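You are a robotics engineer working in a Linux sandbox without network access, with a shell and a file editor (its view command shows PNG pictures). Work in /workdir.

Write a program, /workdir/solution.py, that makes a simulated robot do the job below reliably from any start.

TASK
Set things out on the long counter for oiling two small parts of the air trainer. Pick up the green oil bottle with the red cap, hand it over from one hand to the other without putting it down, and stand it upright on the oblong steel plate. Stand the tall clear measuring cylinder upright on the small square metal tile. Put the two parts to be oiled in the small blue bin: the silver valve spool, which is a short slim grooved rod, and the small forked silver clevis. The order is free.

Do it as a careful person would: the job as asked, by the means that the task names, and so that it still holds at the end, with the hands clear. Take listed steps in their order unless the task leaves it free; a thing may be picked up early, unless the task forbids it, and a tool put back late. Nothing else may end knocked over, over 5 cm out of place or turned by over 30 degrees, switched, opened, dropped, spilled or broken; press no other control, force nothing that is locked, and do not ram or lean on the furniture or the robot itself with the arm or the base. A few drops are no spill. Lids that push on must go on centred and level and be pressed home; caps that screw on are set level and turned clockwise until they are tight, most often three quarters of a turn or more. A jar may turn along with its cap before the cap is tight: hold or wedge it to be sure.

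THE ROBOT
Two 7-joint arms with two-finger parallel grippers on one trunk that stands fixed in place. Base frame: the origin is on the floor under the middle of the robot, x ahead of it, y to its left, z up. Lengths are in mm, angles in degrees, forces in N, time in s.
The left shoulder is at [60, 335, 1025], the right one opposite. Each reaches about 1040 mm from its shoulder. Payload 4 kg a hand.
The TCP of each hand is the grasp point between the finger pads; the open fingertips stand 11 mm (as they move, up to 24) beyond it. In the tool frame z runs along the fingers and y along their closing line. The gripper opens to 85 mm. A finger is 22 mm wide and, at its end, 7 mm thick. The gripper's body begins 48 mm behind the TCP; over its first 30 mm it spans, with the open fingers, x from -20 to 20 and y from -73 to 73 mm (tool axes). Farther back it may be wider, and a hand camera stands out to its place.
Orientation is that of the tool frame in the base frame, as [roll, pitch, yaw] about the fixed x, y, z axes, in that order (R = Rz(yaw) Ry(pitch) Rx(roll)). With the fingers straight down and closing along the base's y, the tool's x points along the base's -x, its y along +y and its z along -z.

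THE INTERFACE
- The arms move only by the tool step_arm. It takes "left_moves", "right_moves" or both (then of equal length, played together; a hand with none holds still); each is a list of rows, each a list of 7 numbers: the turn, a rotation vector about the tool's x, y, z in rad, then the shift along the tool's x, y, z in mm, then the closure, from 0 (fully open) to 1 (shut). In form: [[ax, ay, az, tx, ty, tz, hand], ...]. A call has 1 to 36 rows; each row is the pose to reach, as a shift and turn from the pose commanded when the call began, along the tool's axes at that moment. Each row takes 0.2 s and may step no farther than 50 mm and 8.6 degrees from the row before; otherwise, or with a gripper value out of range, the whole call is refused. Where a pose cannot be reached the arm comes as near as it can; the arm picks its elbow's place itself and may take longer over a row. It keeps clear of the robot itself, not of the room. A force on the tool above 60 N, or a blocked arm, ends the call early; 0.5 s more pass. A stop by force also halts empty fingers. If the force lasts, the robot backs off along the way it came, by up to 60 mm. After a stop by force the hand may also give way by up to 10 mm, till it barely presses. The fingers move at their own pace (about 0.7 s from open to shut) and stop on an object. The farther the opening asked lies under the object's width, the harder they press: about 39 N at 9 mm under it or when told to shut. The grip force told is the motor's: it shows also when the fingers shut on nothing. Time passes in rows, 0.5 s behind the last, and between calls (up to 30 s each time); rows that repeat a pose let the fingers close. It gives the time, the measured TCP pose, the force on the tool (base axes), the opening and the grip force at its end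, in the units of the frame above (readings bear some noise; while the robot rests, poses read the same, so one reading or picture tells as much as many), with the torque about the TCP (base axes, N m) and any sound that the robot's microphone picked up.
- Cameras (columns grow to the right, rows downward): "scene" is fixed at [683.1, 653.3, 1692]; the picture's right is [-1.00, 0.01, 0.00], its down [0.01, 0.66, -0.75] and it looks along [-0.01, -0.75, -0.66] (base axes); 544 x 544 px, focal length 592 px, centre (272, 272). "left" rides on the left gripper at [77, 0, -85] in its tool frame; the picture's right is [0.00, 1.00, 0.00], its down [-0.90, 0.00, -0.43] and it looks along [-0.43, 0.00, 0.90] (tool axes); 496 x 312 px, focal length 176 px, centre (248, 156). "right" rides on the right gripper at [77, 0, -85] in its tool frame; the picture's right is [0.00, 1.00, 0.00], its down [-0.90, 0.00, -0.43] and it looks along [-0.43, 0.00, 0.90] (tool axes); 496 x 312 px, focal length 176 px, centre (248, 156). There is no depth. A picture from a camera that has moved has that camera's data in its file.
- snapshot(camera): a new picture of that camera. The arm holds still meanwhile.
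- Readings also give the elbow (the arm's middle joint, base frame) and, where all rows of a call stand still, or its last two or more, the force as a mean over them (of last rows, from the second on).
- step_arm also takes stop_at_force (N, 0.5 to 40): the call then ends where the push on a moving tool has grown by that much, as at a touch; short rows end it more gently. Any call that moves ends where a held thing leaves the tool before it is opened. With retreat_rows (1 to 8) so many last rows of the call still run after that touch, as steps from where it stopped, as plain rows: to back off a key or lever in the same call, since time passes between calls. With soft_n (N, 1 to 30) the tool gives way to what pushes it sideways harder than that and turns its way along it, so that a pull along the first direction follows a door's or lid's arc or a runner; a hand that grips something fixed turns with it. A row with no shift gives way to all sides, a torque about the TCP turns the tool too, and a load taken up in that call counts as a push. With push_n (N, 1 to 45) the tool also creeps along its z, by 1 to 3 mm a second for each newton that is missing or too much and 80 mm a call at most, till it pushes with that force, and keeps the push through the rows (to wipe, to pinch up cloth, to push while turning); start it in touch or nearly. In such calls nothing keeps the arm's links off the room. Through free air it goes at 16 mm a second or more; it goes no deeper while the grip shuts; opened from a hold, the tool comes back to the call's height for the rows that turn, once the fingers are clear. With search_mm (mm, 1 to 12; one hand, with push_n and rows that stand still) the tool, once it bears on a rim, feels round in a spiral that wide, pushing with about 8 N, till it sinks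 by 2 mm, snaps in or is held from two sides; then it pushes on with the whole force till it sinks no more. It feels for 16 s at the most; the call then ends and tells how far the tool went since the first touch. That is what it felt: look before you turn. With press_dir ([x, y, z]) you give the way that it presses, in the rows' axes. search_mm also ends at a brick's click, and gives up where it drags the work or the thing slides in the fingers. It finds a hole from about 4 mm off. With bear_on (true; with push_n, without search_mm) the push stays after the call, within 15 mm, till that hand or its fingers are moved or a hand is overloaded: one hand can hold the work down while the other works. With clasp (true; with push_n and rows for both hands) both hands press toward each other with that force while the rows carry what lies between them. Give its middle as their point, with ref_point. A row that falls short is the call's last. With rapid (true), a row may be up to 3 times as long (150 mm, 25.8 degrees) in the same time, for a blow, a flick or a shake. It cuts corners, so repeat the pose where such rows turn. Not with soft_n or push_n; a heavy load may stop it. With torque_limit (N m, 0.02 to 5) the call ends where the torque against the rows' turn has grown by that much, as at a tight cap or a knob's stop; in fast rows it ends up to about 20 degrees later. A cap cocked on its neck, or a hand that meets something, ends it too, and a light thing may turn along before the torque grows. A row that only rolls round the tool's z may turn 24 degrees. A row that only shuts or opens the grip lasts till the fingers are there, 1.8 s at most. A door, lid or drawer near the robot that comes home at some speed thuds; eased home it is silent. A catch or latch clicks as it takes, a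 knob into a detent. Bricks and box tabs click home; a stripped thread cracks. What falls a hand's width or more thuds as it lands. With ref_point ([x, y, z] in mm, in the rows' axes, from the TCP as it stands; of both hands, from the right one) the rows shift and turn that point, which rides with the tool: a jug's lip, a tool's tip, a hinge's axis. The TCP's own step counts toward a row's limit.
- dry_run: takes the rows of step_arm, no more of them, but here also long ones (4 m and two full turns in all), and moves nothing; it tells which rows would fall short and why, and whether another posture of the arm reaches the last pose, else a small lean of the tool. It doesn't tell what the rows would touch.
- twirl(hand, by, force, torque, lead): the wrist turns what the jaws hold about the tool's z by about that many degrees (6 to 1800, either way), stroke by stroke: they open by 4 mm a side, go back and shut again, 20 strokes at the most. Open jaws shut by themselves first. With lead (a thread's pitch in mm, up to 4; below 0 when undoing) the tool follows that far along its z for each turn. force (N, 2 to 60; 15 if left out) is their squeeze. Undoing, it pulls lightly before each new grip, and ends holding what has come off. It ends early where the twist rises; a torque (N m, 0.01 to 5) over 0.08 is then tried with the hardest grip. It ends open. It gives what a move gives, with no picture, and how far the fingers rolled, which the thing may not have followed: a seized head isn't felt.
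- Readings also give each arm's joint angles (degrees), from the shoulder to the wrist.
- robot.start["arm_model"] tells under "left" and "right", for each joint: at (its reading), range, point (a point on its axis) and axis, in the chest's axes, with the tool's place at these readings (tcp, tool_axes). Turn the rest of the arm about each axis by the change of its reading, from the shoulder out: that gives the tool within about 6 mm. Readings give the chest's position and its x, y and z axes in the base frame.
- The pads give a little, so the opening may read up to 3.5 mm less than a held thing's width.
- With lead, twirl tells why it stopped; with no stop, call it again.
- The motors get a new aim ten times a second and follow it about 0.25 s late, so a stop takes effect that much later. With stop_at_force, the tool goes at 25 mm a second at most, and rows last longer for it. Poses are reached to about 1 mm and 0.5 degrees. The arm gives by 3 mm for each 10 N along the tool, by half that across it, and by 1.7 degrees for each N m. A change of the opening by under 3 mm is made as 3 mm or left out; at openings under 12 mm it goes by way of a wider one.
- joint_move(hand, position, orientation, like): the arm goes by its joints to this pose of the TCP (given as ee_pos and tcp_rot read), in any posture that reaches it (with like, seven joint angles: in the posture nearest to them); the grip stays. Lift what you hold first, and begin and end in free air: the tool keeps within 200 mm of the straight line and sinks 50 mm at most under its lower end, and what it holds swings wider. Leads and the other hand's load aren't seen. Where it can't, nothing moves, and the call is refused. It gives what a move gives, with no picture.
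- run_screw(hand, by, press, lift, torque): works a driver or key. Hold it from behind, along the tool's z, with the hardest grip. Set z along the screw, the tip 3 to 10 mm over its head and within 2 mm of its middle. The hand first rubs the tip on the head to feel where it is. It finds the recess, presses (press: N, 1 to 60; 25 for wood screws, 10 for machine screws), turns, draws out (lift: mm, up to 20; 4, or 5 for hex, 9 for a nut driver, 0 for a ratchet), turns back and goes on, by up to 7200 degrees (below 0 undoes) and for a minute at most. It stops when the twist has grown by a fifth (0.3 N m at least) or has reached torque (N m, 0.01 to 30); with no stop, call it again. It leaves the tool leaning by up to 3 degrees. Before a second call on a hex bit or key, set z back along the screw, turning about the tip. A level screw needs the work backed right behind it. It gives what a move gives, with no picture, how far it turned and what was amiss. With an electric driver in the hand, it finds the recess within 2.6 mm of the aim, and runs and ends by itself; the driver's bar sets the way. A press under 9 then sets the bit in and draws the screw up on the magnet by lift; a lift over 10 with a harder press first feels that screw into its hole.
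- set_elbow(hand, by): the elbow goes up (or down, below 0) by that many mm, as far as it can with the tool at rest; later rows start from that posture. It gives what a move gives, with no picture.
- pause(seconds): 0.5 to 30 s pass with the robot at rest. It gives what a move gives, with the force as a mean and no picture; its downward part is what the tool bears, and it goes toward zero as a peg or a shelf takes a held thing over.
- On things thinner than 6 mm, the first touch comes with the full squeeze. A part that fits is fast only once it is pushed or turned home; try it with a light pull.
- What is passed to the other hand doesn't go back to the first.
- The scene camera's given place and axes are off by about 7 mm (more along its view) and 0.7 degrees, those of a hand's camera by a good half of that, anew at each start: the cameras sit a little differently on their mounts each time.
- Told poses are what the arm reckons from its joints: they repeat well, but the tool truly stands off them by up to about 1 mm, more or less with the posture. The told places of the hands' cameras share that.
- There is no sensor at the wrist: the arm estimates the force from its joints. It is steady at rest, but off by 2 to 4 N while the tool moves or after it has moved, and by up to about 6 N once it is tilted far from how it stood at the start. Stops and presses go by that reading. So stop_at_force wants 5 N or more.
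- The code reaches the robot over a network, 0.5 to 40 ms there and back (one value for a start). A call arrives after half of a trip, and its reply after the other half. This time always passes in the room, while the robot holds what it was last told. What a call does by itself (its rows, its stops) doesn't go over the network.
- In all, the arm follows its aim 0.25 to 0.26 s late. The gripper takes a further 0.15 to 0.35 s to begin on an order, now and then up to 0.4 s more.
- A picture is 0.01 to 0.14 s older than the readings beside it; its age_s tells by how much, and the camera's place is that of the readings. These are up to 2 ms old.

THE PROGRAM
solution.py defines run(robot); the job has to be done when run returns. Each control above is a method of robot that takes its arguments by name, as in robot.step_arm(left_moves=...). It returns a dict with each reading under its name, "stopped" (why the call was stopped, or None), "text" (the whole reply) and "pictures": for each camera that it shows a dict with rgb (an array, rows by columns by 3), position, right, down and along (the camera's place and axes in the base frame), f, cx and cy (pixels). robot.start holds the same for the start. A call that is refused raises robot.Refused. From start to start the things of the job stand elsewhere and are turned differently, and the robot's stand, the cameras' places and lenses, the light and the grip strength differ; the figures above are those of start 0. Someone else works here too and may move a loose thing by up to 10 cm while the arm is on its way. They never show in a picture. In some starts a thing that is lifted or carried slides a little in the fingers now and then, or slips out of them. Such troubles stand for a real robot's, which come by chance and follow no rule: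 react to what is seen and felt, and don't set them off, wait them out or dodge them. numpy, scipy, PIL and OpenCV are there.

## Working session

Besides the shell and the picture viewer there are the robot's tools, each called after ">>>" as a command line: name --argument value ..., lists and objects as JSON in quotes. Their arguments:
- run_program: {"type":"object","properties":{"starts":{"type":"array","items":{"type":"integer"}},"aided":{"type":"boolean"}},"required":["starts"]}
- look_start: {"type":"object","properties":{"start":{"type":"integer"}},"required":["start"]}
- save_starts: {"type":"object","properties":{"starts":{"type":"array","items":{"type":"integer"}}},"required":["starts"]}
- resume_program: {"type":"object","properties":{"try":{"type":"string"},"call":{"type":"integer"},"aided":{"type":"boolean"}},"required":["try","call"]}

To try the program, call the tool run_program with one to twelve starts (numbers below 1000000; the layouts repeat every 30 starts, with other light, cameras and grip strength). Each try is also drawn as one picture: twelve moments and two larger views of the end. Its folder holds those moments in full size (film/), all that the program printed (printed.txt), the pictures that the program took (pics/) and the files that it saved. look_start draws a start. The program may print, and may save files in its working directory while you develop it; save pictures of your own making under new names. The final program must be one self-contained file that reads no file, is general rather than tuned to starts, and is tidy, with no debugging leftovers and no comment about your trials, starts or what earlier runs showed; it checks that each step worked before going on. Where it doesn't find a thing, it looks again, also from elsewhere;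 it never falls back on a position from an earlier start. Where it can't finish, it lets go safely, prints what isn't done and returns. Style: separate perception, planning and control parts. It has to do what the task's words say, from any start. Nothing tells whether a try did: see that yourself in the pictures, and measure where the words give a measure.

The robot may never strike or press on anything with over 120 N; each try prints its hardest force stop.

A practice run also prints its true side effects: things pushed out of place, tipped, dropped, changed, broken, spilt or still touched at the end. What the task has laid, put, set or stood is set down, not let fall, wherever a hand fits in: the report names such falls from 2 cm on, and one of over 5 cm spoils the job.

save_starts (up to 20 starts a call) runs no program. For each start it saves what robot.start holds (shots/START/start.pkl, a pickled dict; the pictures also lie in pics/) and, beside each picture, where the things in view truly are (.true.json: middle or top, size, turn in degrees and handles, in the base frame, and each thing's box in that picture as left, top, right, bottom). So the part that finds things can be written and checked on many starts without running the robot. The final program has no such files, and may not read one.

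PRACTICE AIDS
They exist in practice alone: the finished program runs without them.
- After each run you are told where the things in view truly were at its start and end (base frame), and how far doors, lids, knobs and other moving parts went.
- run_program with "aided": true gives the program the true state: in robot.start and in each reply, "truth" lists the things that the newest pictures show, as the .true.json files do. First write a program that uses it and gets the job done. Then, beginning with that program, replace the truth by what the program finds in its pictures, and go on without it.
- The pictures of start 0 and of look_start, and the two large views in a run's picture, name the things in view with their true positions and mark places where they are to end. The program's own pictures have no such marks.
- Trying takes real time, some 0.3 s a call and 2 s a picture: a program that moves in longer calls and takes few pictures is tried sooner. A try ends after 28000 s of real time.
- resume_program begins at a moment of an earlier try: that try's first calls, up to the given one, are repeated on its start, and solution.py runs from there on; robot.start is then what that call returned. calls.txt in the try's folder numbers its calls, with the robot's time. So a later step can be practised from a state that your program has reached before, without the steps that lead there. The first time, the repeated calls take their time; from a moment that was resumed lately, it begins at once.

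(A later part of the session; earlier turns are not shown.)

View /workdir/dev/m1.png

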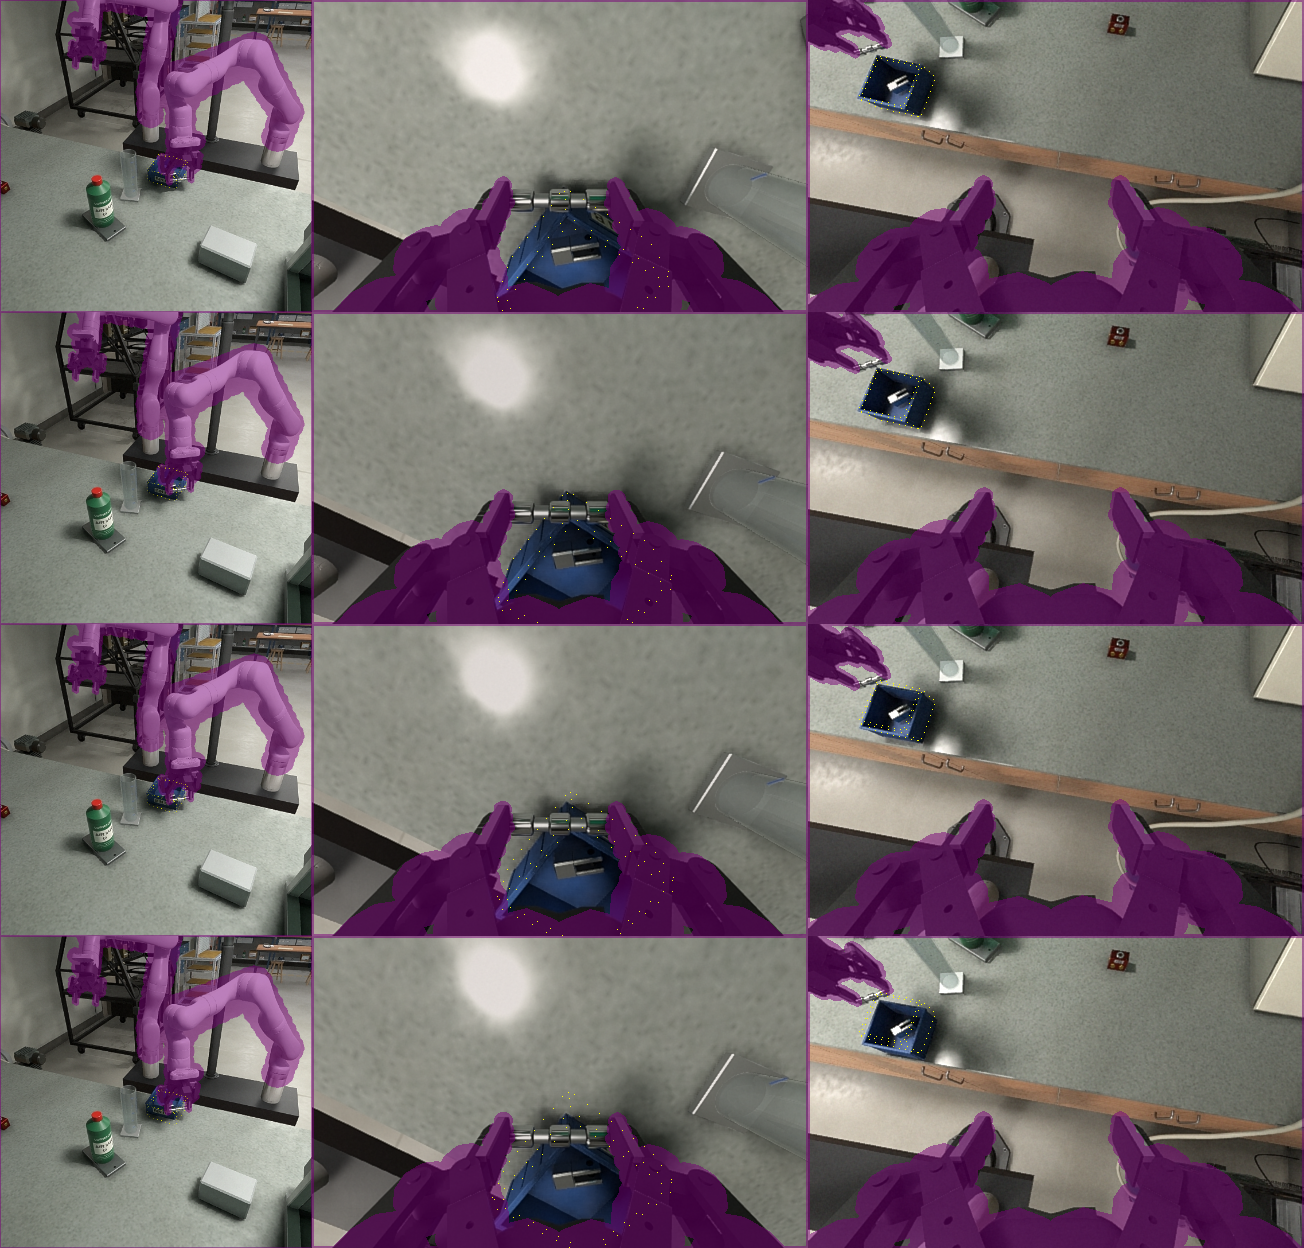

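```bash
cd /workdir/dev; wc -l parts/*; cat parts/00_head.py parts/10_perception.py
```

```text
   174 parts/00_head.py
   264 parts/10_perception.py
   183 parts/15_search.py
   107 parts/17_world.py
   867 parts/20_planning.py
   470 parts/30_control.py
    66 parts/90_truth.py
     6 parts/91_survey.py
  2137 total
"""Sets out the oil bottle, the measuring cylinder, the valve spool and the clevis.

Lengths are in mm and angles in degrees, in the base frame. A hand's pose is
[x, y, z, heading, pitch]: the fingers point along the heading, pitched below
the horizontal, and their closing line is level.
"""

from collections import namedtuple
from contextlib import suppress
from dataclasses import dataclass, replace
from functools import cached_property
from itertools import combinations, permutations, product

import cv2
import numpy as np
from scipy.optimize import least_squares
from scipy.sparse.csgraph import dijkstra
from scipy.spatial.transform import Rotation

# --------------------------------------------------------------------------
# The things and the robot
# --------------------------------------------------------------------------

COUNTER = 900.0
WORK_AREA = ((404, 1080), (-780, 440))
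TRAINER_FRONT = 580.0
TRAINER_GAP = 92.0
BIN_FLOOR = 3.0
BIN_INSIDE = 52.5
FULL_OPENING = 85.0
HANDS = ("left", "right")
OTHER = {"left": "right", "right": "left"}
UP = np.array([0.0, 0.0, 1.0])

SIZES = {  # in the order in which they are looked for, the plainest first
    "bottle": (68, 68, 170),
    "bin": (120, 120, 50),
    "valve": (52, 36, 36),
    "supply": (126, 80, 75),
    "plate": (140, 70, 12),
    "tile": (64, 64, 9),
    "clevis": (51, 20, 20),
    "spool": (70, 16, 16),
    "cylinder": (50, 50, 170),
}
PROFILES = {  # (height, radius) of the two vessels
    "bottle": ((0, 34), (136, 34), (153, 14.3), (170, 14.3)),
    "cylinder": ((0, 22.7), (170, 25)),
}
PARTS = ("clevis", "spool")
WEIGHTS = {"bottle": 4.5, "cylinder": 1.5, "clevis": 1.0, "spool": 1.0}
GOALS = {"bottle": "plate", "cylinder": "tile", "clevis": "bin", "spool": "bin"}
SUPPORTS = {name: ("supply", "bin", "plate", "tile") for name in PARTS} | {name: ("plate", "tile") for name in PROFILES}


def level(heading):
    """The horizontal unit vector of a heading."""
    h = np.radians(heading)
    return np.stack([np.cos(h), np.sin(h), np.zeros_like(h)], -1)


def heading_of(vector):
    return np.degrees(np.arctan2(vector[..., 1], vector[..., 0]))


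def wrap(angle, period=360.0):
    return (angle + period / 2) % period - period / 2


def length(vectors):
    return np.linalg.norm(vectors, axis=-1)


def unit(vectors):
    return vectors / np.maximum(length(vectors), 1e-9)[..., None]


def grid(*ranges):
    return np.stack(np.meshgrid(*ranges, indexing="ij"), -1)


def turn_about(axis, degrees):
    k = np.cross(np.eye(3), axis)
    angle = np.radians(degrees)[..., None, None]
    return np.eye(3) + np.sin(angle) * k + (1 - np.cos(angle)) * (k @ k)


def tool_axes(heading, pitch):
    """The tool's axes as columns, with the camera on the upper side."""
    p = np.radians(pitch)[..., None]
    x = level(heading) * np.sin(p) + UP * np.cos(p)
    z = level(heading) * np.cos(p) - UP * np.sin(p)
    return np.stack([x, np.cross(z, x), z], -1)


def pose_of(position, axes):
    angles = heading_of(axes[..., 1]) + 90, np.degrees(np.arctan2(-axes[..., 2, 2], axes[..., 2, 0]))
    return np.concatenate([position, np.stack([wrap(angles[0]), angles[1]], -1)], -1)


def pose_change(start, goal):
    return np.concatenate([(goal - start)[..., :3], wrap((goal - start)[..., 3:])], -1)


def radius_at(name, height):
    return np.interp(height, *zip(*PROFILES[name]))


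@dataclass
class Thing:
    """A thing by its middle and its long axis; a vessel's axis points to its top."""

    name: str
    centre: np.ndarray
    axis: np.ndarray

    @property
    def yaw(self):
        return heading_of(self.axis)

    @property
    def standing(self):
        return self.name in PROFILES and self.axis[2] > 0.7

    @property
    def size(self):
        size = np.array(SIZES[self.name], float)
        return size[::-1] if self.name in PROFILES and not self.standing else size

    @property
    def foot(self):
        return self.centre[2] - self.size[2] / 2

    @property
    def top(self):
        return self.centre[2] + self.size[2] / 2

    @property
    def seat(self):
        """The height at which other things rest on it or in it."""
        return self.foot + BIN_FLOOR if self.name == "bin" else self.top

    def gap_to(self, places):
        """How far places lie outside its outline, seen from above."""
        offsets = (places - self.centre) @ turn_about(UP, self.yaw)
        if self.standing:
            return length(offsets[..., :2]) - self.size[0] / 2
        outside = abs(offsets[..., :2]) - self.size[:2] / 2
        return length(np.maximum(outside, 0)) + np.minimum(outside.max(-1), 0)


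def upright(name, place, surface):
    """A vessel standing at a place on a surface of the given height."""
    return Thing(name, np.array([place[0], place[1], surface + SIZES[name][2] / 2]), UP)


def come_to_rest(thing, surface):
    """A thing as it rests on a surface once it is let go."""
    axis = UP if thing.name in PROFILES else level(thing.yaw)
    return replace(upright(thing.name, thing.centre, surface), axis=axis)


def support_of(thing, things):
    for name in SUPPORTS.get(thing.name, ()):
        if name in things and things[name].gap_to(thing.centre) < 0 and abs(things[name].seat - thing.foot) < 5:
            return name
    return "counter"


def trainer_side(things):
    """The trainer stands to the left of the supply box."""
    return things["supply"].centre[1] + TRAINER_GAP if "supply" in things else 300.0


# --------------------------------------------------------------------------
# Perception: pictures and the cameras' true places
# --------------------------------------------------------------------------

CAMERAS = ("scene", *HANDS)
MOUNT_SPREAD = np.array([(7, 7, 12, 0.7, 0.7, 0.7)] + [(4, 4, 4, 0.4, 0.4, 0.4)] * 2)
OPPONENT_COLOURS = np.float32([(1, 1, 1), (1.5, 0, -1.5), (-0.75, 1.5, -0.75)]) / 3
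MAP_STEP = 2.0
PATCH = 22


def blur(image, sigma):
    return cv2.GaussianBlur(image, (0, 0), sigma)


def sample(image, columns, rows):
    """The image's values at tables of pixels; zero outside it."""
    return cv2.remap(image, np.float32(columns), np.float32(rows), cv2.INTER_LINEAR)


class View:
    """A picture with its camera and the robot's balls at that time."""

    def __init__(self, camera, picture, balls):
        self.camera = camera
        self.rgb = np.float32(picture["rgb"])
        self.f = float(picture["f"])
        self.middle = np.float32([picture["cx"], picture["cy"]]) - 0.5
        self.told = np.array(picture["position"]), np.array([picture[k] for k in ("right", "down", "along")]).T
        self.position, self.axes = self.told
        self.balls = balls
        self.edge_maps = {}

    def remount(self, error):
        """Corrects the told place by a shift and a turn in the camera's own axes."""
        position, axes = self.told
        self.position = position + axes @ error[:3]
        self.axes = axes @ Rotation.from_rotvec(np.radians(error[3:])).as_matrix()

    def pixels(self, x, y, z):
        """Columns and rows of points in the camera's axes; those behind it fall outside the picture."""
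        scale = self.f / np.maximum(z, 1e-3)
        return np.clip(x * scale + self.middle[0], -5000, 5000), np.clip(y * scale + self.middle[1], -5000, 5000)

    def project(self, points):
        """Columns, rows and depths of points in the base frame."""
        x, y, z = np.moveaxis((points - self.position) @ self.axes, -1, 0)
        return *self.pixels(x, y, z), z

    def on_counter(self, columns, rows):
        rays = np.stack([columns - self.middle[0], rows - self.middle[1], 0 * rows + self.f], -1) @ self.axes.T
        return self.position + rays * (COUNTER - self.position[2]) / rays[..., 2:]

    def cover(self, groups):
        """The pixels that lie within or just round the hull of any group of points."""
        mask = np.zeros(self.rgb.shape[:2], np.uint8)
        for points in groups:
            columns, rows, depth = self.project(points)
            if (depth > 2).sum() > 2:
                corners = np.int32(np.stack([columns, rows], -1)[depth > 2].round())
                cv2.fillConvexPoly(mask, cv2.convexHull(corners), 1)
        return cv2.dilate(mask, cv2.getStructuringElement(cv2.MORPH_ELLIPSE, (7, 7))) > 0

    @cached_property
    def free(self):
        """The pixels that the robot leaves free."""
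        rays = self.balls[:, :3] - self.position
        side = unit(np.cross(rays, self.axes[:, 0] + 1e-3))
        rings = level(np.arange(0, 360, 30))[:, :2] @ np.stack([side, np.cross(unit(rays), side)], 1)
        rings = self.balls[:, None, :3] + 1.05 * self.balls[:, None, 3:] * rings
        ahead = (self.project(rings)[2].min(1) > 2) & (length(rays) > 1.5 * self.balls[:, 3])
        return np.pad(~self.cover(rings[ahead])[2:-2, 2:-2], 2)

    @cached_property
    def grey(self):
        return np.log(self.rgb.mean(-1) + 8)

    @cached_property
    def tints(self):
        """For red, green and blue, how plainly each pixel has that colour."""
        image = np.log(blur(self.rgb, 0.7) + 12)
        pale = self.free & (np.ptp(image, axis=-1) < 0.35)
        image -= np.median(image[pale], 0) if pale.any() else 0
        lead = image - np.maximum(np.roll(image, 1, -1), np.roll(image, 2, -1))
        return np.clip((lead - 0.1) / 0.15, 0, 1)

    def edges(self, scale):
        """Each pixel's edge as a vector of twice its angle, and how busy it is there from 0 to 1."""
        if scale not in self.edge_maps:
            image = np.log(self.rgb + 20) @ OPPONENT_COLOURS.T
            dy, dx = np.gradient(blur(image, 0.6 * scale) - blur(image, 3.5 * scale), axis=(0, 1))
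            some = self.free[::3, ::3] | (self.free.mean() < 0.01)
            noise = np.median((dx * dx + dy * dy)[::3, ::3][some], 0)
            gain = 1 / (noise + 0.2 * noise[0] + 1e-8)
            energy, plus, cross = (dx * dx + dy * dy) @ gain, (dx * dx - dy * dy) @ gain, 2 * dx * dy @ gain
            usual = np.median(energy[::3, ::3][some]) + 1e-6
            around = 0.4 * energy + 0.8 * blur(energy, 1.5 * scale) + 1.5 * usual
            near = blur(energy, 0.8 * scale)
            self.edge_maps[scale] = np.dstack([plus / around, cross / around]), near / (near + 12 * usual)
        return self.edge_maps[scale]


def grain_map(view, places):
    """The counter's fine grain at a grid of places, and where the view shows it."""
    *pixels, depth = view.project(places)
    grey = sample(view.grey, *pixels)
    shown = (sample(np.float32(view.free), *pixels) > 0.99) & (depth < 3.2 * view.f)
    grain = blur(grey, 0.9) - blur(grey, 3.0)
    usual = np.median(abs(grain[shown])) if shown.any() else 1.0
    return grain * shown * (blur(grain * grain, 2.0) < (4 * usual) ** 2), shown


def grain_matches(first, second, places, reach):
    """Pairs of places at which two maps show the same patch of grain."""
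    both = cv2.blur(np.float32(first[1] & second[1]), (2 * PATCH, 2 * PATCH))
    edge = PATCH + reach
    for i, j in product(*(range(edge, count - edge, PATCH + 12) for count in both.shape)):
        if both[i, j] < 0.85:
            continue
        fits = cv2.matchTemplate(second[0][i - edge:i + edge, j - edge:j + edge],
                                 first[0][i - PATCH:i + PATCH, j - PATCH:j + PATCH], cv2.TM_CCORR_NORMED)
        u, v = np.unravel_index(fits.argmax(), fits.shape)
        if fits[u, v] > 0.35 and 0 < min(u, v) and max(u, v) < 2 * reach:
            lines = fits[u - 1:u + 2, v], fits[u, v - 1:v + 2]
            du, dv = ((c - a) / (4 * b - 2 * a - 2 * c + 1e-9) for a, b, c in lines)
            yield places[i, j], places[i, j] + MAP_STEP * np.array([u + du - reach, v + dv - reach, 0])


def calibrate(views):
    """The errors of the cameras' mounts that make all views agree about the counter's grain."""
    places = grid(*(np.arange(*span, MAP_STEP) for span in WORK_AREA), [COUNTER])[:, :, 0]

    def remount(scaled):
        errors = dict(zip(CAMERAS, scaled.reshape(-1, 6) * MOUNT_SPREAD))
        for view in views:
            view.remount(errors[view.camera])
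        return errors

    def misfit(scaled):
        remount(scaled)
        return np.concatenate([scaled] + [(a.on_counter(*p) - b.on_counter(*q)).ravel() for a, p, b, q in pairs])

    scaled = np.zeros(MOUNT_SPREAD.size)
    for reach, tolerance in ((16, 4.0), (4, 1.0)):
        remount(scaled)
        pairs = []
        for (a, first), (b, second) in combinations([(view, grain_map(view, places)) for view in views], 2):
            found = np.array(list(grain_matches(first, second, places, reach)))
            if len(found):
                pairs.append((a, a.project(found[:, 0])[:2], b, b.project(found[:, 1])[:2]))
        scaled = least_squares(misfit, scaled, loss="cauchy", f_scale=tolerance).x
    return remount(scaled)


# --------------------------------------------------------------------------
# Perception: the things' outlines
# --------------------------------------------------------------------------

HALO = 14.0


def halo_round(long, wide):
    """Points a little way off a rectangle."""
    ring = level(np.arange(0, 360, 22.5))
    return (ring / abs(ring).max(-1, keepdims=True) * (long / 2, wide / 2, 0) + HALO * ring).T


def square(half):
    corners = half * np.array([(1, 1), (-1, 1), (-1, -1), (1, -1)])
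    return list(zip(corners, np.roll(corners, 1, 0)))


class Block:
    """The edges of a box that lies level, with more lines (from, to) on its top."""

    faces_the_eye = False

    def __init__(self, size, spacing, lines=()):
        half = np.array(size) / 2
        edges = [(np.array([*a, half[2]]), np.array([*b, half[2]]), UP, UP) for a, b in lines]
        for (i, j, k), s, t in product(((0, 1, 2), (1, 2, 0), (2, 0, 1)), (-1, 1), (-1, 1)):
            along, first, second = np.eye(3)[[i, j, k]] * np.array([[1], [s], [t]])
            if size[i] > 15:
                edges.append((half * (first + second - along), half * (first + second + along), first, second))
        marks = []
        for a, b, first, second in edges:
            count = max(2, round(length(b - a) / spacing))
            marks += [(a + (b - a) * (n + 0.5) / count, (b - a) / count, first, second) for n in range(count)]
        self.points, self.steps, *self.faces = np.float32(marks).transpose(1, 2, 0)
        self.core = (grid(np.linspace(-0.7, 0.7, 4), (-0.6, 0.6), [0.6]).reshape(-1, 3) * half).T
        self.halo = halo_round(*size[:2])

    def outline(self, eyes):
        """For eyes in the shape's axes: points on its edges, their steps along them, and which are seen."""
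        first, second = (eyes @ face > (self.points * face).sum(0) for face in self.faces)
        return self.points, self.steps, first | second


class Round:
    """The edges of a turned shape: sides (height, radius, height, radius), rings (height, radius, facing)."""

    faces_the_eye = True

    def __init__(self, height, spacing, sides, rings, core):
        marks = []
        for (h0, r0, h1, r1), side in product(sides, (-1, 1)):
            count = max(2, round(np.hypot(h1 - h0, r1 - r0) / spacing))
            marks += [(h0 + (h1 - h0) * share - height / 2, r0 + (r1 - r0) * share,
                       (h1 - h0) / count, (r1 - r0) / count, side) for share in (np.arange(count) + 0.5) / count]
        self.sides = np.float32(marks).T
        marks = []
        for h, r, facing in rings:
            count = max(12, round(2 * np.pi * r / spacing))
            marks += [(h - height / 2, r, 2 * np.pi * (n + 0.5) / count, 2 * np.pi * r / count, facing)
                      for n in range(count)]
        self.rings = np.float32(marks).T
        self.core = np.outer((1, 0, 0), np.array(core) - height / 2)
        self.halo = halo_round(height, 2 * rings[0][1])

    def outline(self, eyes):
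        """For eyes in the shape's axes: points on its edges, their steps along them, and which are seen."""
        rise, distance = eyes[:, :1], eyes[:, 2:] + 1e-3
        h, r, dh, dr, side = self.sides
        c = np.clip((r + dr / dh * (rise - h)) / distance, -1, 1)
        s = side * np.sqrt(1 - c * c)
        sides = h, r * s, r * c, dh, dr * s, dr * c, abs(c) < 1
        h, r, angle, step, facing = self.rings
        c, s = np.cos(angle), np.sin(angle)
        rings = h, r * s, r * c, 0 * h, step * c, -step * s, (distance * c > r) | (facing * (rise - h) > 0)
        marks = np.concatenate([np.stack(np.broadcast_arrays(*part), 1) for part in (sides, rings)], 2)
        return marks[:, :3], marks[:, 3:6], marks[:, 6] > 0


SHAPES = {
    "bottle": Round(170, 10, [(3, 34, 136, 34), (136, 34, 152, 15.5), (153, 14.3, 169, 14.3)],
                    [(2, 33.7, -1), (45, 34.4, 0), (92, 34.4, 0), (136, 34, 1), (153, 14.3, 0), (169.5, 13.4, 1)],
                    (10, 25, 105, 120, 135)),
    "cylinder": Round(170, 7, [(3, 22.8, 170, 24.8)], [(1.5, 23, 1), (170.3, 24.7, 1)], range(25, 150, 20)),
    "spool": Round(70, 4, [(0, 8, 17, 8), (17, 4.5, 28, 4.5), (28, 8, 42, 8), (42, 4.5, 53, 4.5), (53, 8, 70, 8)],
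                   [(0, 8, -1), (17, 8, 1), (28, 8, -1), (42, 8, 1), (53, 8, -1), (70, 8, 1)], range(4, 70, 9)),
    "clevis": Block((50, 20, 20), 5, [((-4, -5.5), (25, -5.5)), ((-4, 5.5), (25, 5.5)), ((-4, -5.5), (-4, 5.5))]),
    "plate": Block((140, 70, 12), 12),
    "tile": Block((62, 62, 9), 6),
    "bin": Block((117, 117, 50), 16, square(BIN_INSIDE)),
    "supply": Block((122, 76, 75), 14),
    "valve": Block((52, 36, 36), 9),
}
TINTS = {"valve": 0, "bottle": 1, "bin": 2}
PERIODS = {"bottle": 360, "cylinder": 360, "clevis": 360, "tile": 90, "bin": 90}


def frames_of(shape, centres, axes, view):
    """A shape's axes (as columns) at each pose; a round one turns its z toward the camera."""
    across = unit(np.cross(view.position - centres if shape.faces_the_eye else UP, axes))
    return np.stack([axes, across, np.cross(axes, across)], -1)


def outline_points(thing, view):
    shape = SHAPES[thing.name]
    frame = frames_of(shape, thing.centre, thing.axis, view)
    points = shape.outline(((view.position - thing.centre) @ frame)[None])[0]
    return thing.centre + (frame @ points.reshape(3, -1)).T
```

```bash
cd /workdir/dev; cat parts/15_search.py parts/17_world.py
```

```text
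# --------------------------------------------------------------------------
# Perception: finding things
# --------------------------------------------------------------------------

SHORT_OUTLINE = 60.0
CANDIDATES = 8
BATCH = 600
SHORTLISTS = dict.fromkeys(SIZES, 1500) | dict.fromkeys(("supply", "plate", "tile"), 9000)
SURE = {"bottle": 0.25, "bin": 0.3, "valve": 0.2, "supply": 0.3, "plate": 0.35, "tile": 0.28,
        "spool": 0.15, "clevis": 0.3, "cylinder": 0.17}


@dataclass
class Fit:
    """A pose of a thing, how well it matches, and how many pixels of its outline are in view."""

    thing: Thing = None
    score: float = 0.0
    shown: float = 0.0

    def __bool__(self):
        return self.thing is not None

    @property
    def sure(self):
        return bool(self) and self.score > SURE[self.thing.name]

    @property
    def weight(self):
        """The score, marked down where few pixels speak for it."""
        return self.score * self.shown / (self.shown + 5 * SHORT_OUTLINE)


def mouth_of(box):
    """The inner corners of the bin's rim."""
    return box.centre + (box.top - box.centre[2]) * UP + 1.35 * BIN_INSIDE * level(box.yaw + np.arange(45, 360, 90))


class Matcher:
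    """Rates poses of one thing on a support by how well its outline and its colour show in some views."""

    def __init__(self, name, views, things, support, near):
        self.name, self.shape, self.views, self.support = name, SHAPES[name], views, support
        self.fine, self.coarse = [], []
        hiding = [thing for other, thing in things.items()
                  if other not in (name, support) and not (other == "cylinder" and name == "tile")]
        for view in views:
            free = np.float32(view.free & ~view.cover(outline_points(thing, view) for thing in hiding))
            if support == "bin":
                free *= view.cover([mouth_of(things["bin"])])
            fault = 1 - view.tints[..., TINTS[name]] if name in TINTS else view.tints.max(-1)
            pixels_per_mm = view.f / length(near - view.position)
            scale = 1 if pixels_per_mm < 0.75 else 2 if pixels_per_mm < 1.6 else 4
            for maps, (edges, stir) in ((self.fine, view.edges(max(scale // 2, 1))), (self.coarse, view.edges(scale))):
                maps.append([np.dstack([edges * free[..., None], free]), np.dstack([fault * free, stir * free, free])])
            self.coarse[-1][0] = blur(self.coarse[-1][0], 1.3 * scale)

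    def evidence(self, view, edges, looks, centres, axes):
        """For each pose: edges found on the outline, its length in view, and the looks within and round it."""
        frames = frames_of(self.shape, centres, axes, view)
        turn, shift = np.float32(view.axes.T @ frames), np.float32((centres - view.position) @ view.axes)[..., None]
        points, steps, seen = self.shape.outline(-(shift * turn).sum(1))
        x, y, z = (turn @ points + shift).transpose(1, 0, 2)
        dx, dy, dz = (turn @ steps).transpose(1, 0, 2)
        z = np.maximum(z, 1e-3)
        dx, dy = (dx - x * dz / z) * view.f / z, (dy - y * dz / z) * view.f / z
        plus, cross, free = sample(edges, *view.pixels(x, y, z)).transpose(2, 0, 1)
        squared = dx * dx + dy * dy + 1e-9
        weight = seen * np.minimum(np.sqrt(squared), 8)
        found = (weight * (plus * (dy * dy - dx * dx) - 2 * cross * dx * dy) / squared).sum(1)
        shown = (weight * free).sum(1)
        trust = np.clip((shown / (weight.sum(1) + 1e-9) - 0.2) / 0.5, 0, 1)
        within, around = (sample(looks, *view.pixels(*(turn @ np.float32(marks) + shift).transpose(1, 0, 2))).sum(1)
                          for marks in (self.shape.core, self.shape.halo))
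        return trust[:, None] * np.column_stack([found, shown, within, around])

    def cues(self, centres, axes, maps):
        """For each pose: the share of its outline that shows, its length, wrong colour, and stir within and round it."""
        sums = np.zeros((len(centres), 8))
        for view, (edges, looks) in zip(self.views, maps):
            *pixels, depth = view.project(centres)
            reach = view.middle + 0.4 * max(SIZES[self.name]) * view.f / np.maximum(depth, 1)[:, None]
            rows = np.flatnonzero((abs(np.transpose(pixels) - view.middle) < reach).all(-1) & (depth > 1))
            for i in range(0, len(rows), BATCH):
                batch = rows[i:i + BATCH]
                sums[batch] += self.evidence(view, edges, looks, centres[batch], axes[batch])
        found, shown, fault, within, inner, _, around, outer = sums.T
        fault = (fault + 0.5 * (self.name in TINTS)) / (inner + 0.5)
        within, around = (within + 0.1) / (inner + 0.5), (around + 0.1) / (outer + 0.5)
        return found / (shown + SHORT_OUTLINE), shown, fault, within, around

    def rate(self, centres, axes, maps):
        """Each pose's score, and the length of its outline that is in view."""
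        scores, shown, fault, within, around = self.cues(centres, axes, maps)
        if self.support == "bin":
            return scores * (1 - fault ** 2) * np.clip(2 * within, 0, 1.3), shown
        if self.name in PARTS:
            return scores * (1 - around) * np.clip(2 * (within - around) + 0.3, 0.1, 2), shown
        if self.name in ("plate", "tile", "cylinder"):
            scores *= 1 - within
        return scores * (1 - fault ** 2), shown

    def fit(self, thing):
        scores, shown = self.rate(thing.centre[None], thing.axis[None], self.fine)
        return Fit(thing, scores[0], shown[0])

    def shown_within(self, distance, thing):
        """The length of a thing's outline in the views that were taken from within a distance."""
        return sum(self.evidence(view, *maps, thing.centre[None], thing.axis[None])[0, 1]
                   for view, maps in zip(self.views, self.fine) if length(view.position - thing.centre) < distance)

    def occupied(self, thing):
        """Whether a small part's place is as busy as it is with the part there, even if its outline is faint."""
        return self.name in PARTS and self.cues(thing.centre[None], thing.axis[None], self.fine)[3][0] > 0.5

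    def refine(self, centre, axis, shifts=np.eye(3)[:2], hinge=UP):
        """Climbs to the best pose nearby, shifting along two directions and turning about a hinge."""
        turn = np.degrees(5.0 / max(SIZES[self.name])) * (abs(axis @ hinge) < 0.9)
        moves = grid((0, -1, 1), (0, -1, 1), (0, -1, 1) if turn else (0,)).reshape(-1, 3)
        for maps, step in ((self.coarse, 1), (self.fine, 0.4), (self.fine, 0.15)):
            for _ in range(5):
                centres = centre + 2.5 * step * moves[:, :2] @ shifts
                axes = turn_about(hinge, turn * step * moves[:, 2]) @ axis
                scores, shown = self.rate(centres, axes, maps)
                best = scores.argmax()
                centre, axis = centres[best], axes[best]
                if best == 0:
                    break
        return Fit(Thing(self.name, centre, axis), scores[best], shown[best])

    def busiest(self, places):
        """The places round which most edges of the right colour lie."""
        total = 0
        for view, (_, looks) in zip(self.views, self.coarse):
            *pixels, depth = view.project(np.resize(places, (len(places) // 1000 + 1, 1000, 3)))
            spread = np.clip(0.3 * max(SIZES[self.name]) * view.f / max(np.median(depth), 300), 1, 15)
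            fault, stir, free = looks.transpose(2, 0, 1)
            total += sample(blur(np.dstack([stir * (1 - fault), free]), spread), *pixels).reshape(-1, 2)
        return places[np.argsort(-(total[:, 0] / (total[:, 1] + 0.3))[:len(places)])[:SHORTLISTS[self.name]]]

    def search(self, places, standing):
        """The best fits with the thing's middle near any of the places."""
        axes = UP[None]
        if not standing:
            axes = level(np.arange(0, PERIODS.get(self.name, 180), np.degrees(13.0 / max(SIZES[self.name]))))
            places = self.busiest(places) if len(places) > SHORTLISTS[self.name] else places
        scores = self.rate(np.repeat(places, len(axes), 0), np.tile(axes, (len(places), 1)), self.coarse)[0]
        scores = scores.reshape(len(places), -1)
        fits = []
        while len(fits) < CANDIDATES and scores.max() > 0.01:
            i, j = np.unravel_index(scores.argmax(), scores.shape)
            fits.append(self.refine(places[i], axes[j]))
            scores[length(places - places[i]) < 12] = 0
        return fits


def best_fit(fits):
    return max(fits, key=lambda fit: fit.score, default=Fit())


def search(name, views, things, near=None, reach=np.inf, lying=False):
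    """Fits of a thing at all free places of the counter and of what it may rest on."""
    size = Thing(name, UP, level(0.0) if lying else UP).size
    step = 4.0 if max(size) < 100 or name == "cylinder" else 6.0
    area = grid(*(np.arange(*span, step) for span in WORK_AREA), [COUNTER]).reshape(-1, 3)
    if "supply" in things:
        area = area[(area[:, 0] < TRAINER_FRONT + 40) | (area[:, 1] < trainer_side(things))]
    if near is not None:
        area = area[length((area - near)[:, :2]) < reach]
    gaps = {other: thing.gap_to(area) for other, thing in things.items() if other != name and thing.foot < COUNTER + 2}
    fits = []
    for support in ("counter", *(other for other in SUPPORTS.get(name, ()) if other in gaps and not lying)):
        allowed = np.ones(len(area), bool)
        for other, gap in gaps.items():
            allowed &= gap < 0 if other == support else gap > 0.3 * min(size[:2]) * (support == "counter")
        if allowed.any():
            places = area[allowed]
            places[:, 2] = (things[support].seat if support in things else COUNTER) + size[2] / 2
            matcher = Matcher(name, views, things, support, places.mean(0))
            fits += matcher.search(places, name in PROFILES and not lying)
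    return fits


# --------------------------------------------------------------------------
# Perception: keeping track of the things
# --------------------------------------------------------------------------

MOVED_AT_MOST = 135.0
WELL_SHOWN = 50.0
CLOSE_BY = 350.0
LEAST_SLIDE = 10.0
BYSTANDERS = ("supply", "valve")


def clearly_better(new, old):
    """Whether a fit beats another; the farther off it is, the better it has to match."""
    distance = min(length(new.thing.centre - old.thing.centre), 90)
    return new.score > (1.1 + distance / 100) * max(old.score, 0) + 0.02


def likeness(thing, view, before):
    """How alike two views of one camera are within a thing's outline, up to 1."""
    mask = view.cover([outline_points(thing, view)]) & view.free & before.free
    a, b = ((blur(grey, 1.5) - blur(grey, 6.0))[mask] for grey in (view.grey, before.grey))
    return a @ b / np.sqrt((a @ a) * (b @ b) + 1e-9)


class World:
    """What the pictures have shown of the things and of the cameras."""

    def __init__(self):
        self.mounts = {}
        self.things = {}
        self.gone = {}
        self.refuted = []
        self.last_views = None

    def view(self, camera, picture, balls):
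        view = View(camera, picture, balls)
        view.remount(self.mounts.get(camera, np.zeros(6)))
        return view

    def best_real(self, fits):
        """The best fit, but rather not one at a place where a close look has shown nothing."""
        def refuted(thing):
            return any(ghost.name == thing.name and length(ghost.centre - thing.centre) < 15 for ghost in self.refuted)

        return max(fits, key=lambda fit: (fit.sure and not refuted(fit.thing), fit.weight), default=Fit())

    def find(self, names, views):
        """Searches the whole counter for things; the first views also tell how the cameras are mounted."""
        self.mounts = self.mounts or calibrate(views)
        for name in names:
            others = {other: thing for other, thing in self.things.items() if other != name}
            fit = self.best_real(search(name, views, others))
            if name in PROFILES and fit.score < 1.5 * SURE[name]:
                fit = self.best_real([*search(name, views, others, lying=True), *filter(None, [fit])])
            if fit.sure:
                self.things[name] = fit.thing

    def follow(self, name, views, loads):
        """Keeps a thing where it was, unless the views show it better close by or plainly elsewhere."""
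        thing, others = self.things[name], {**self.things, **loads}
        matcher = Matcher(name, views, others, support_of(thing, self.things), thing.centre)
        old, new = matcher.fit(thing), matcher.refine(thing.centre, thing.axis)
        occupied = matcher.occupied(thing)
        self.gone[name] = old.shown > WELL_SHOWN and new.score < 0.5 * SURE[name] and not occupied
        close = matcher.shown_within(CLOSE_BY, new.thing) > 3 * WELL_SHOWN
        if close and new.sure and clearly_better(new, old) and name not in BYSTANDERS:
            self.things[name] = new.thing
        if old.shown > WELL_SHOWN and new.score < (0.5 if occupied and not close else 1.3) * SURE[name]:
            found = self.best_real(search(name, views, others, thing.centre, MOVED_AT_MOST))
            needed = 2.0 if occupied else 0.75 if self.gone[name] else 1.1
            if found.score > needed * SURE[name] and clearly_better(found, new):
                self.things[name], self.gone[name] = found.thing, False

    def update(self, views, loads):
        """Follows all things, and tells whether any has changed its place."""
        before, self.last_views = dict(self.things), views
        for name in SIZES:
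            if name in self.things:
                self.follow(name, views, loads)
        return any(self.things[name] is not thing for name, thing in before.items())

    def forget(self, name):
        if name in self.things:
            self.refuted.append(self.things.pop(name))

    def confirm(self, name):
        """Forgets a thing if the last look has shown its place without it; tells whether it is still known."""
        if self.gone.get(name):
            self.forget(name)
        return name in self.things

    def in_hand(self, vessel, hand, axes, views):
        """A held vessel as the views show it: it may have slid down between the pads."""
        camera = CAMERAS.index(hand)
        if self.last_views and likeness(vessel, views[camera], self.last_views[camera]) > 0.5:
            return vessel
        matcher = Matcher(vessel.name, views, {}, None, vessel.centre)
        shifts = np.array([-vessel.axis, np.cross(vessel.axis, axes[:, 1])])
        centres = vessel.centre + grid(np.arange(0.0, 91, 3), np.arange(-6, 7, 3)).reshape(-1, 2) @ shifts
        starts = np.argsort(-matcher.rate(centres, np.tile(vessel.axis, (len(centres), 1)), matcher.coarse)[0])[:4]
        near, *far = (matcher.refine(centre, vessel.axis, shifts, axes[:, 1])
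                      for centre in (vessel.centre, *centres[starts]))
        new = best_fit(far) if best_fit(far).score > 1.5 * near.score else near
        slid = new.sure and (new.thing.centre - vessel.centre) @ shifts[0] > LEAST_SLIDE
        return replace(vessel, centre=new.thing.centre) if slid else vessel
```

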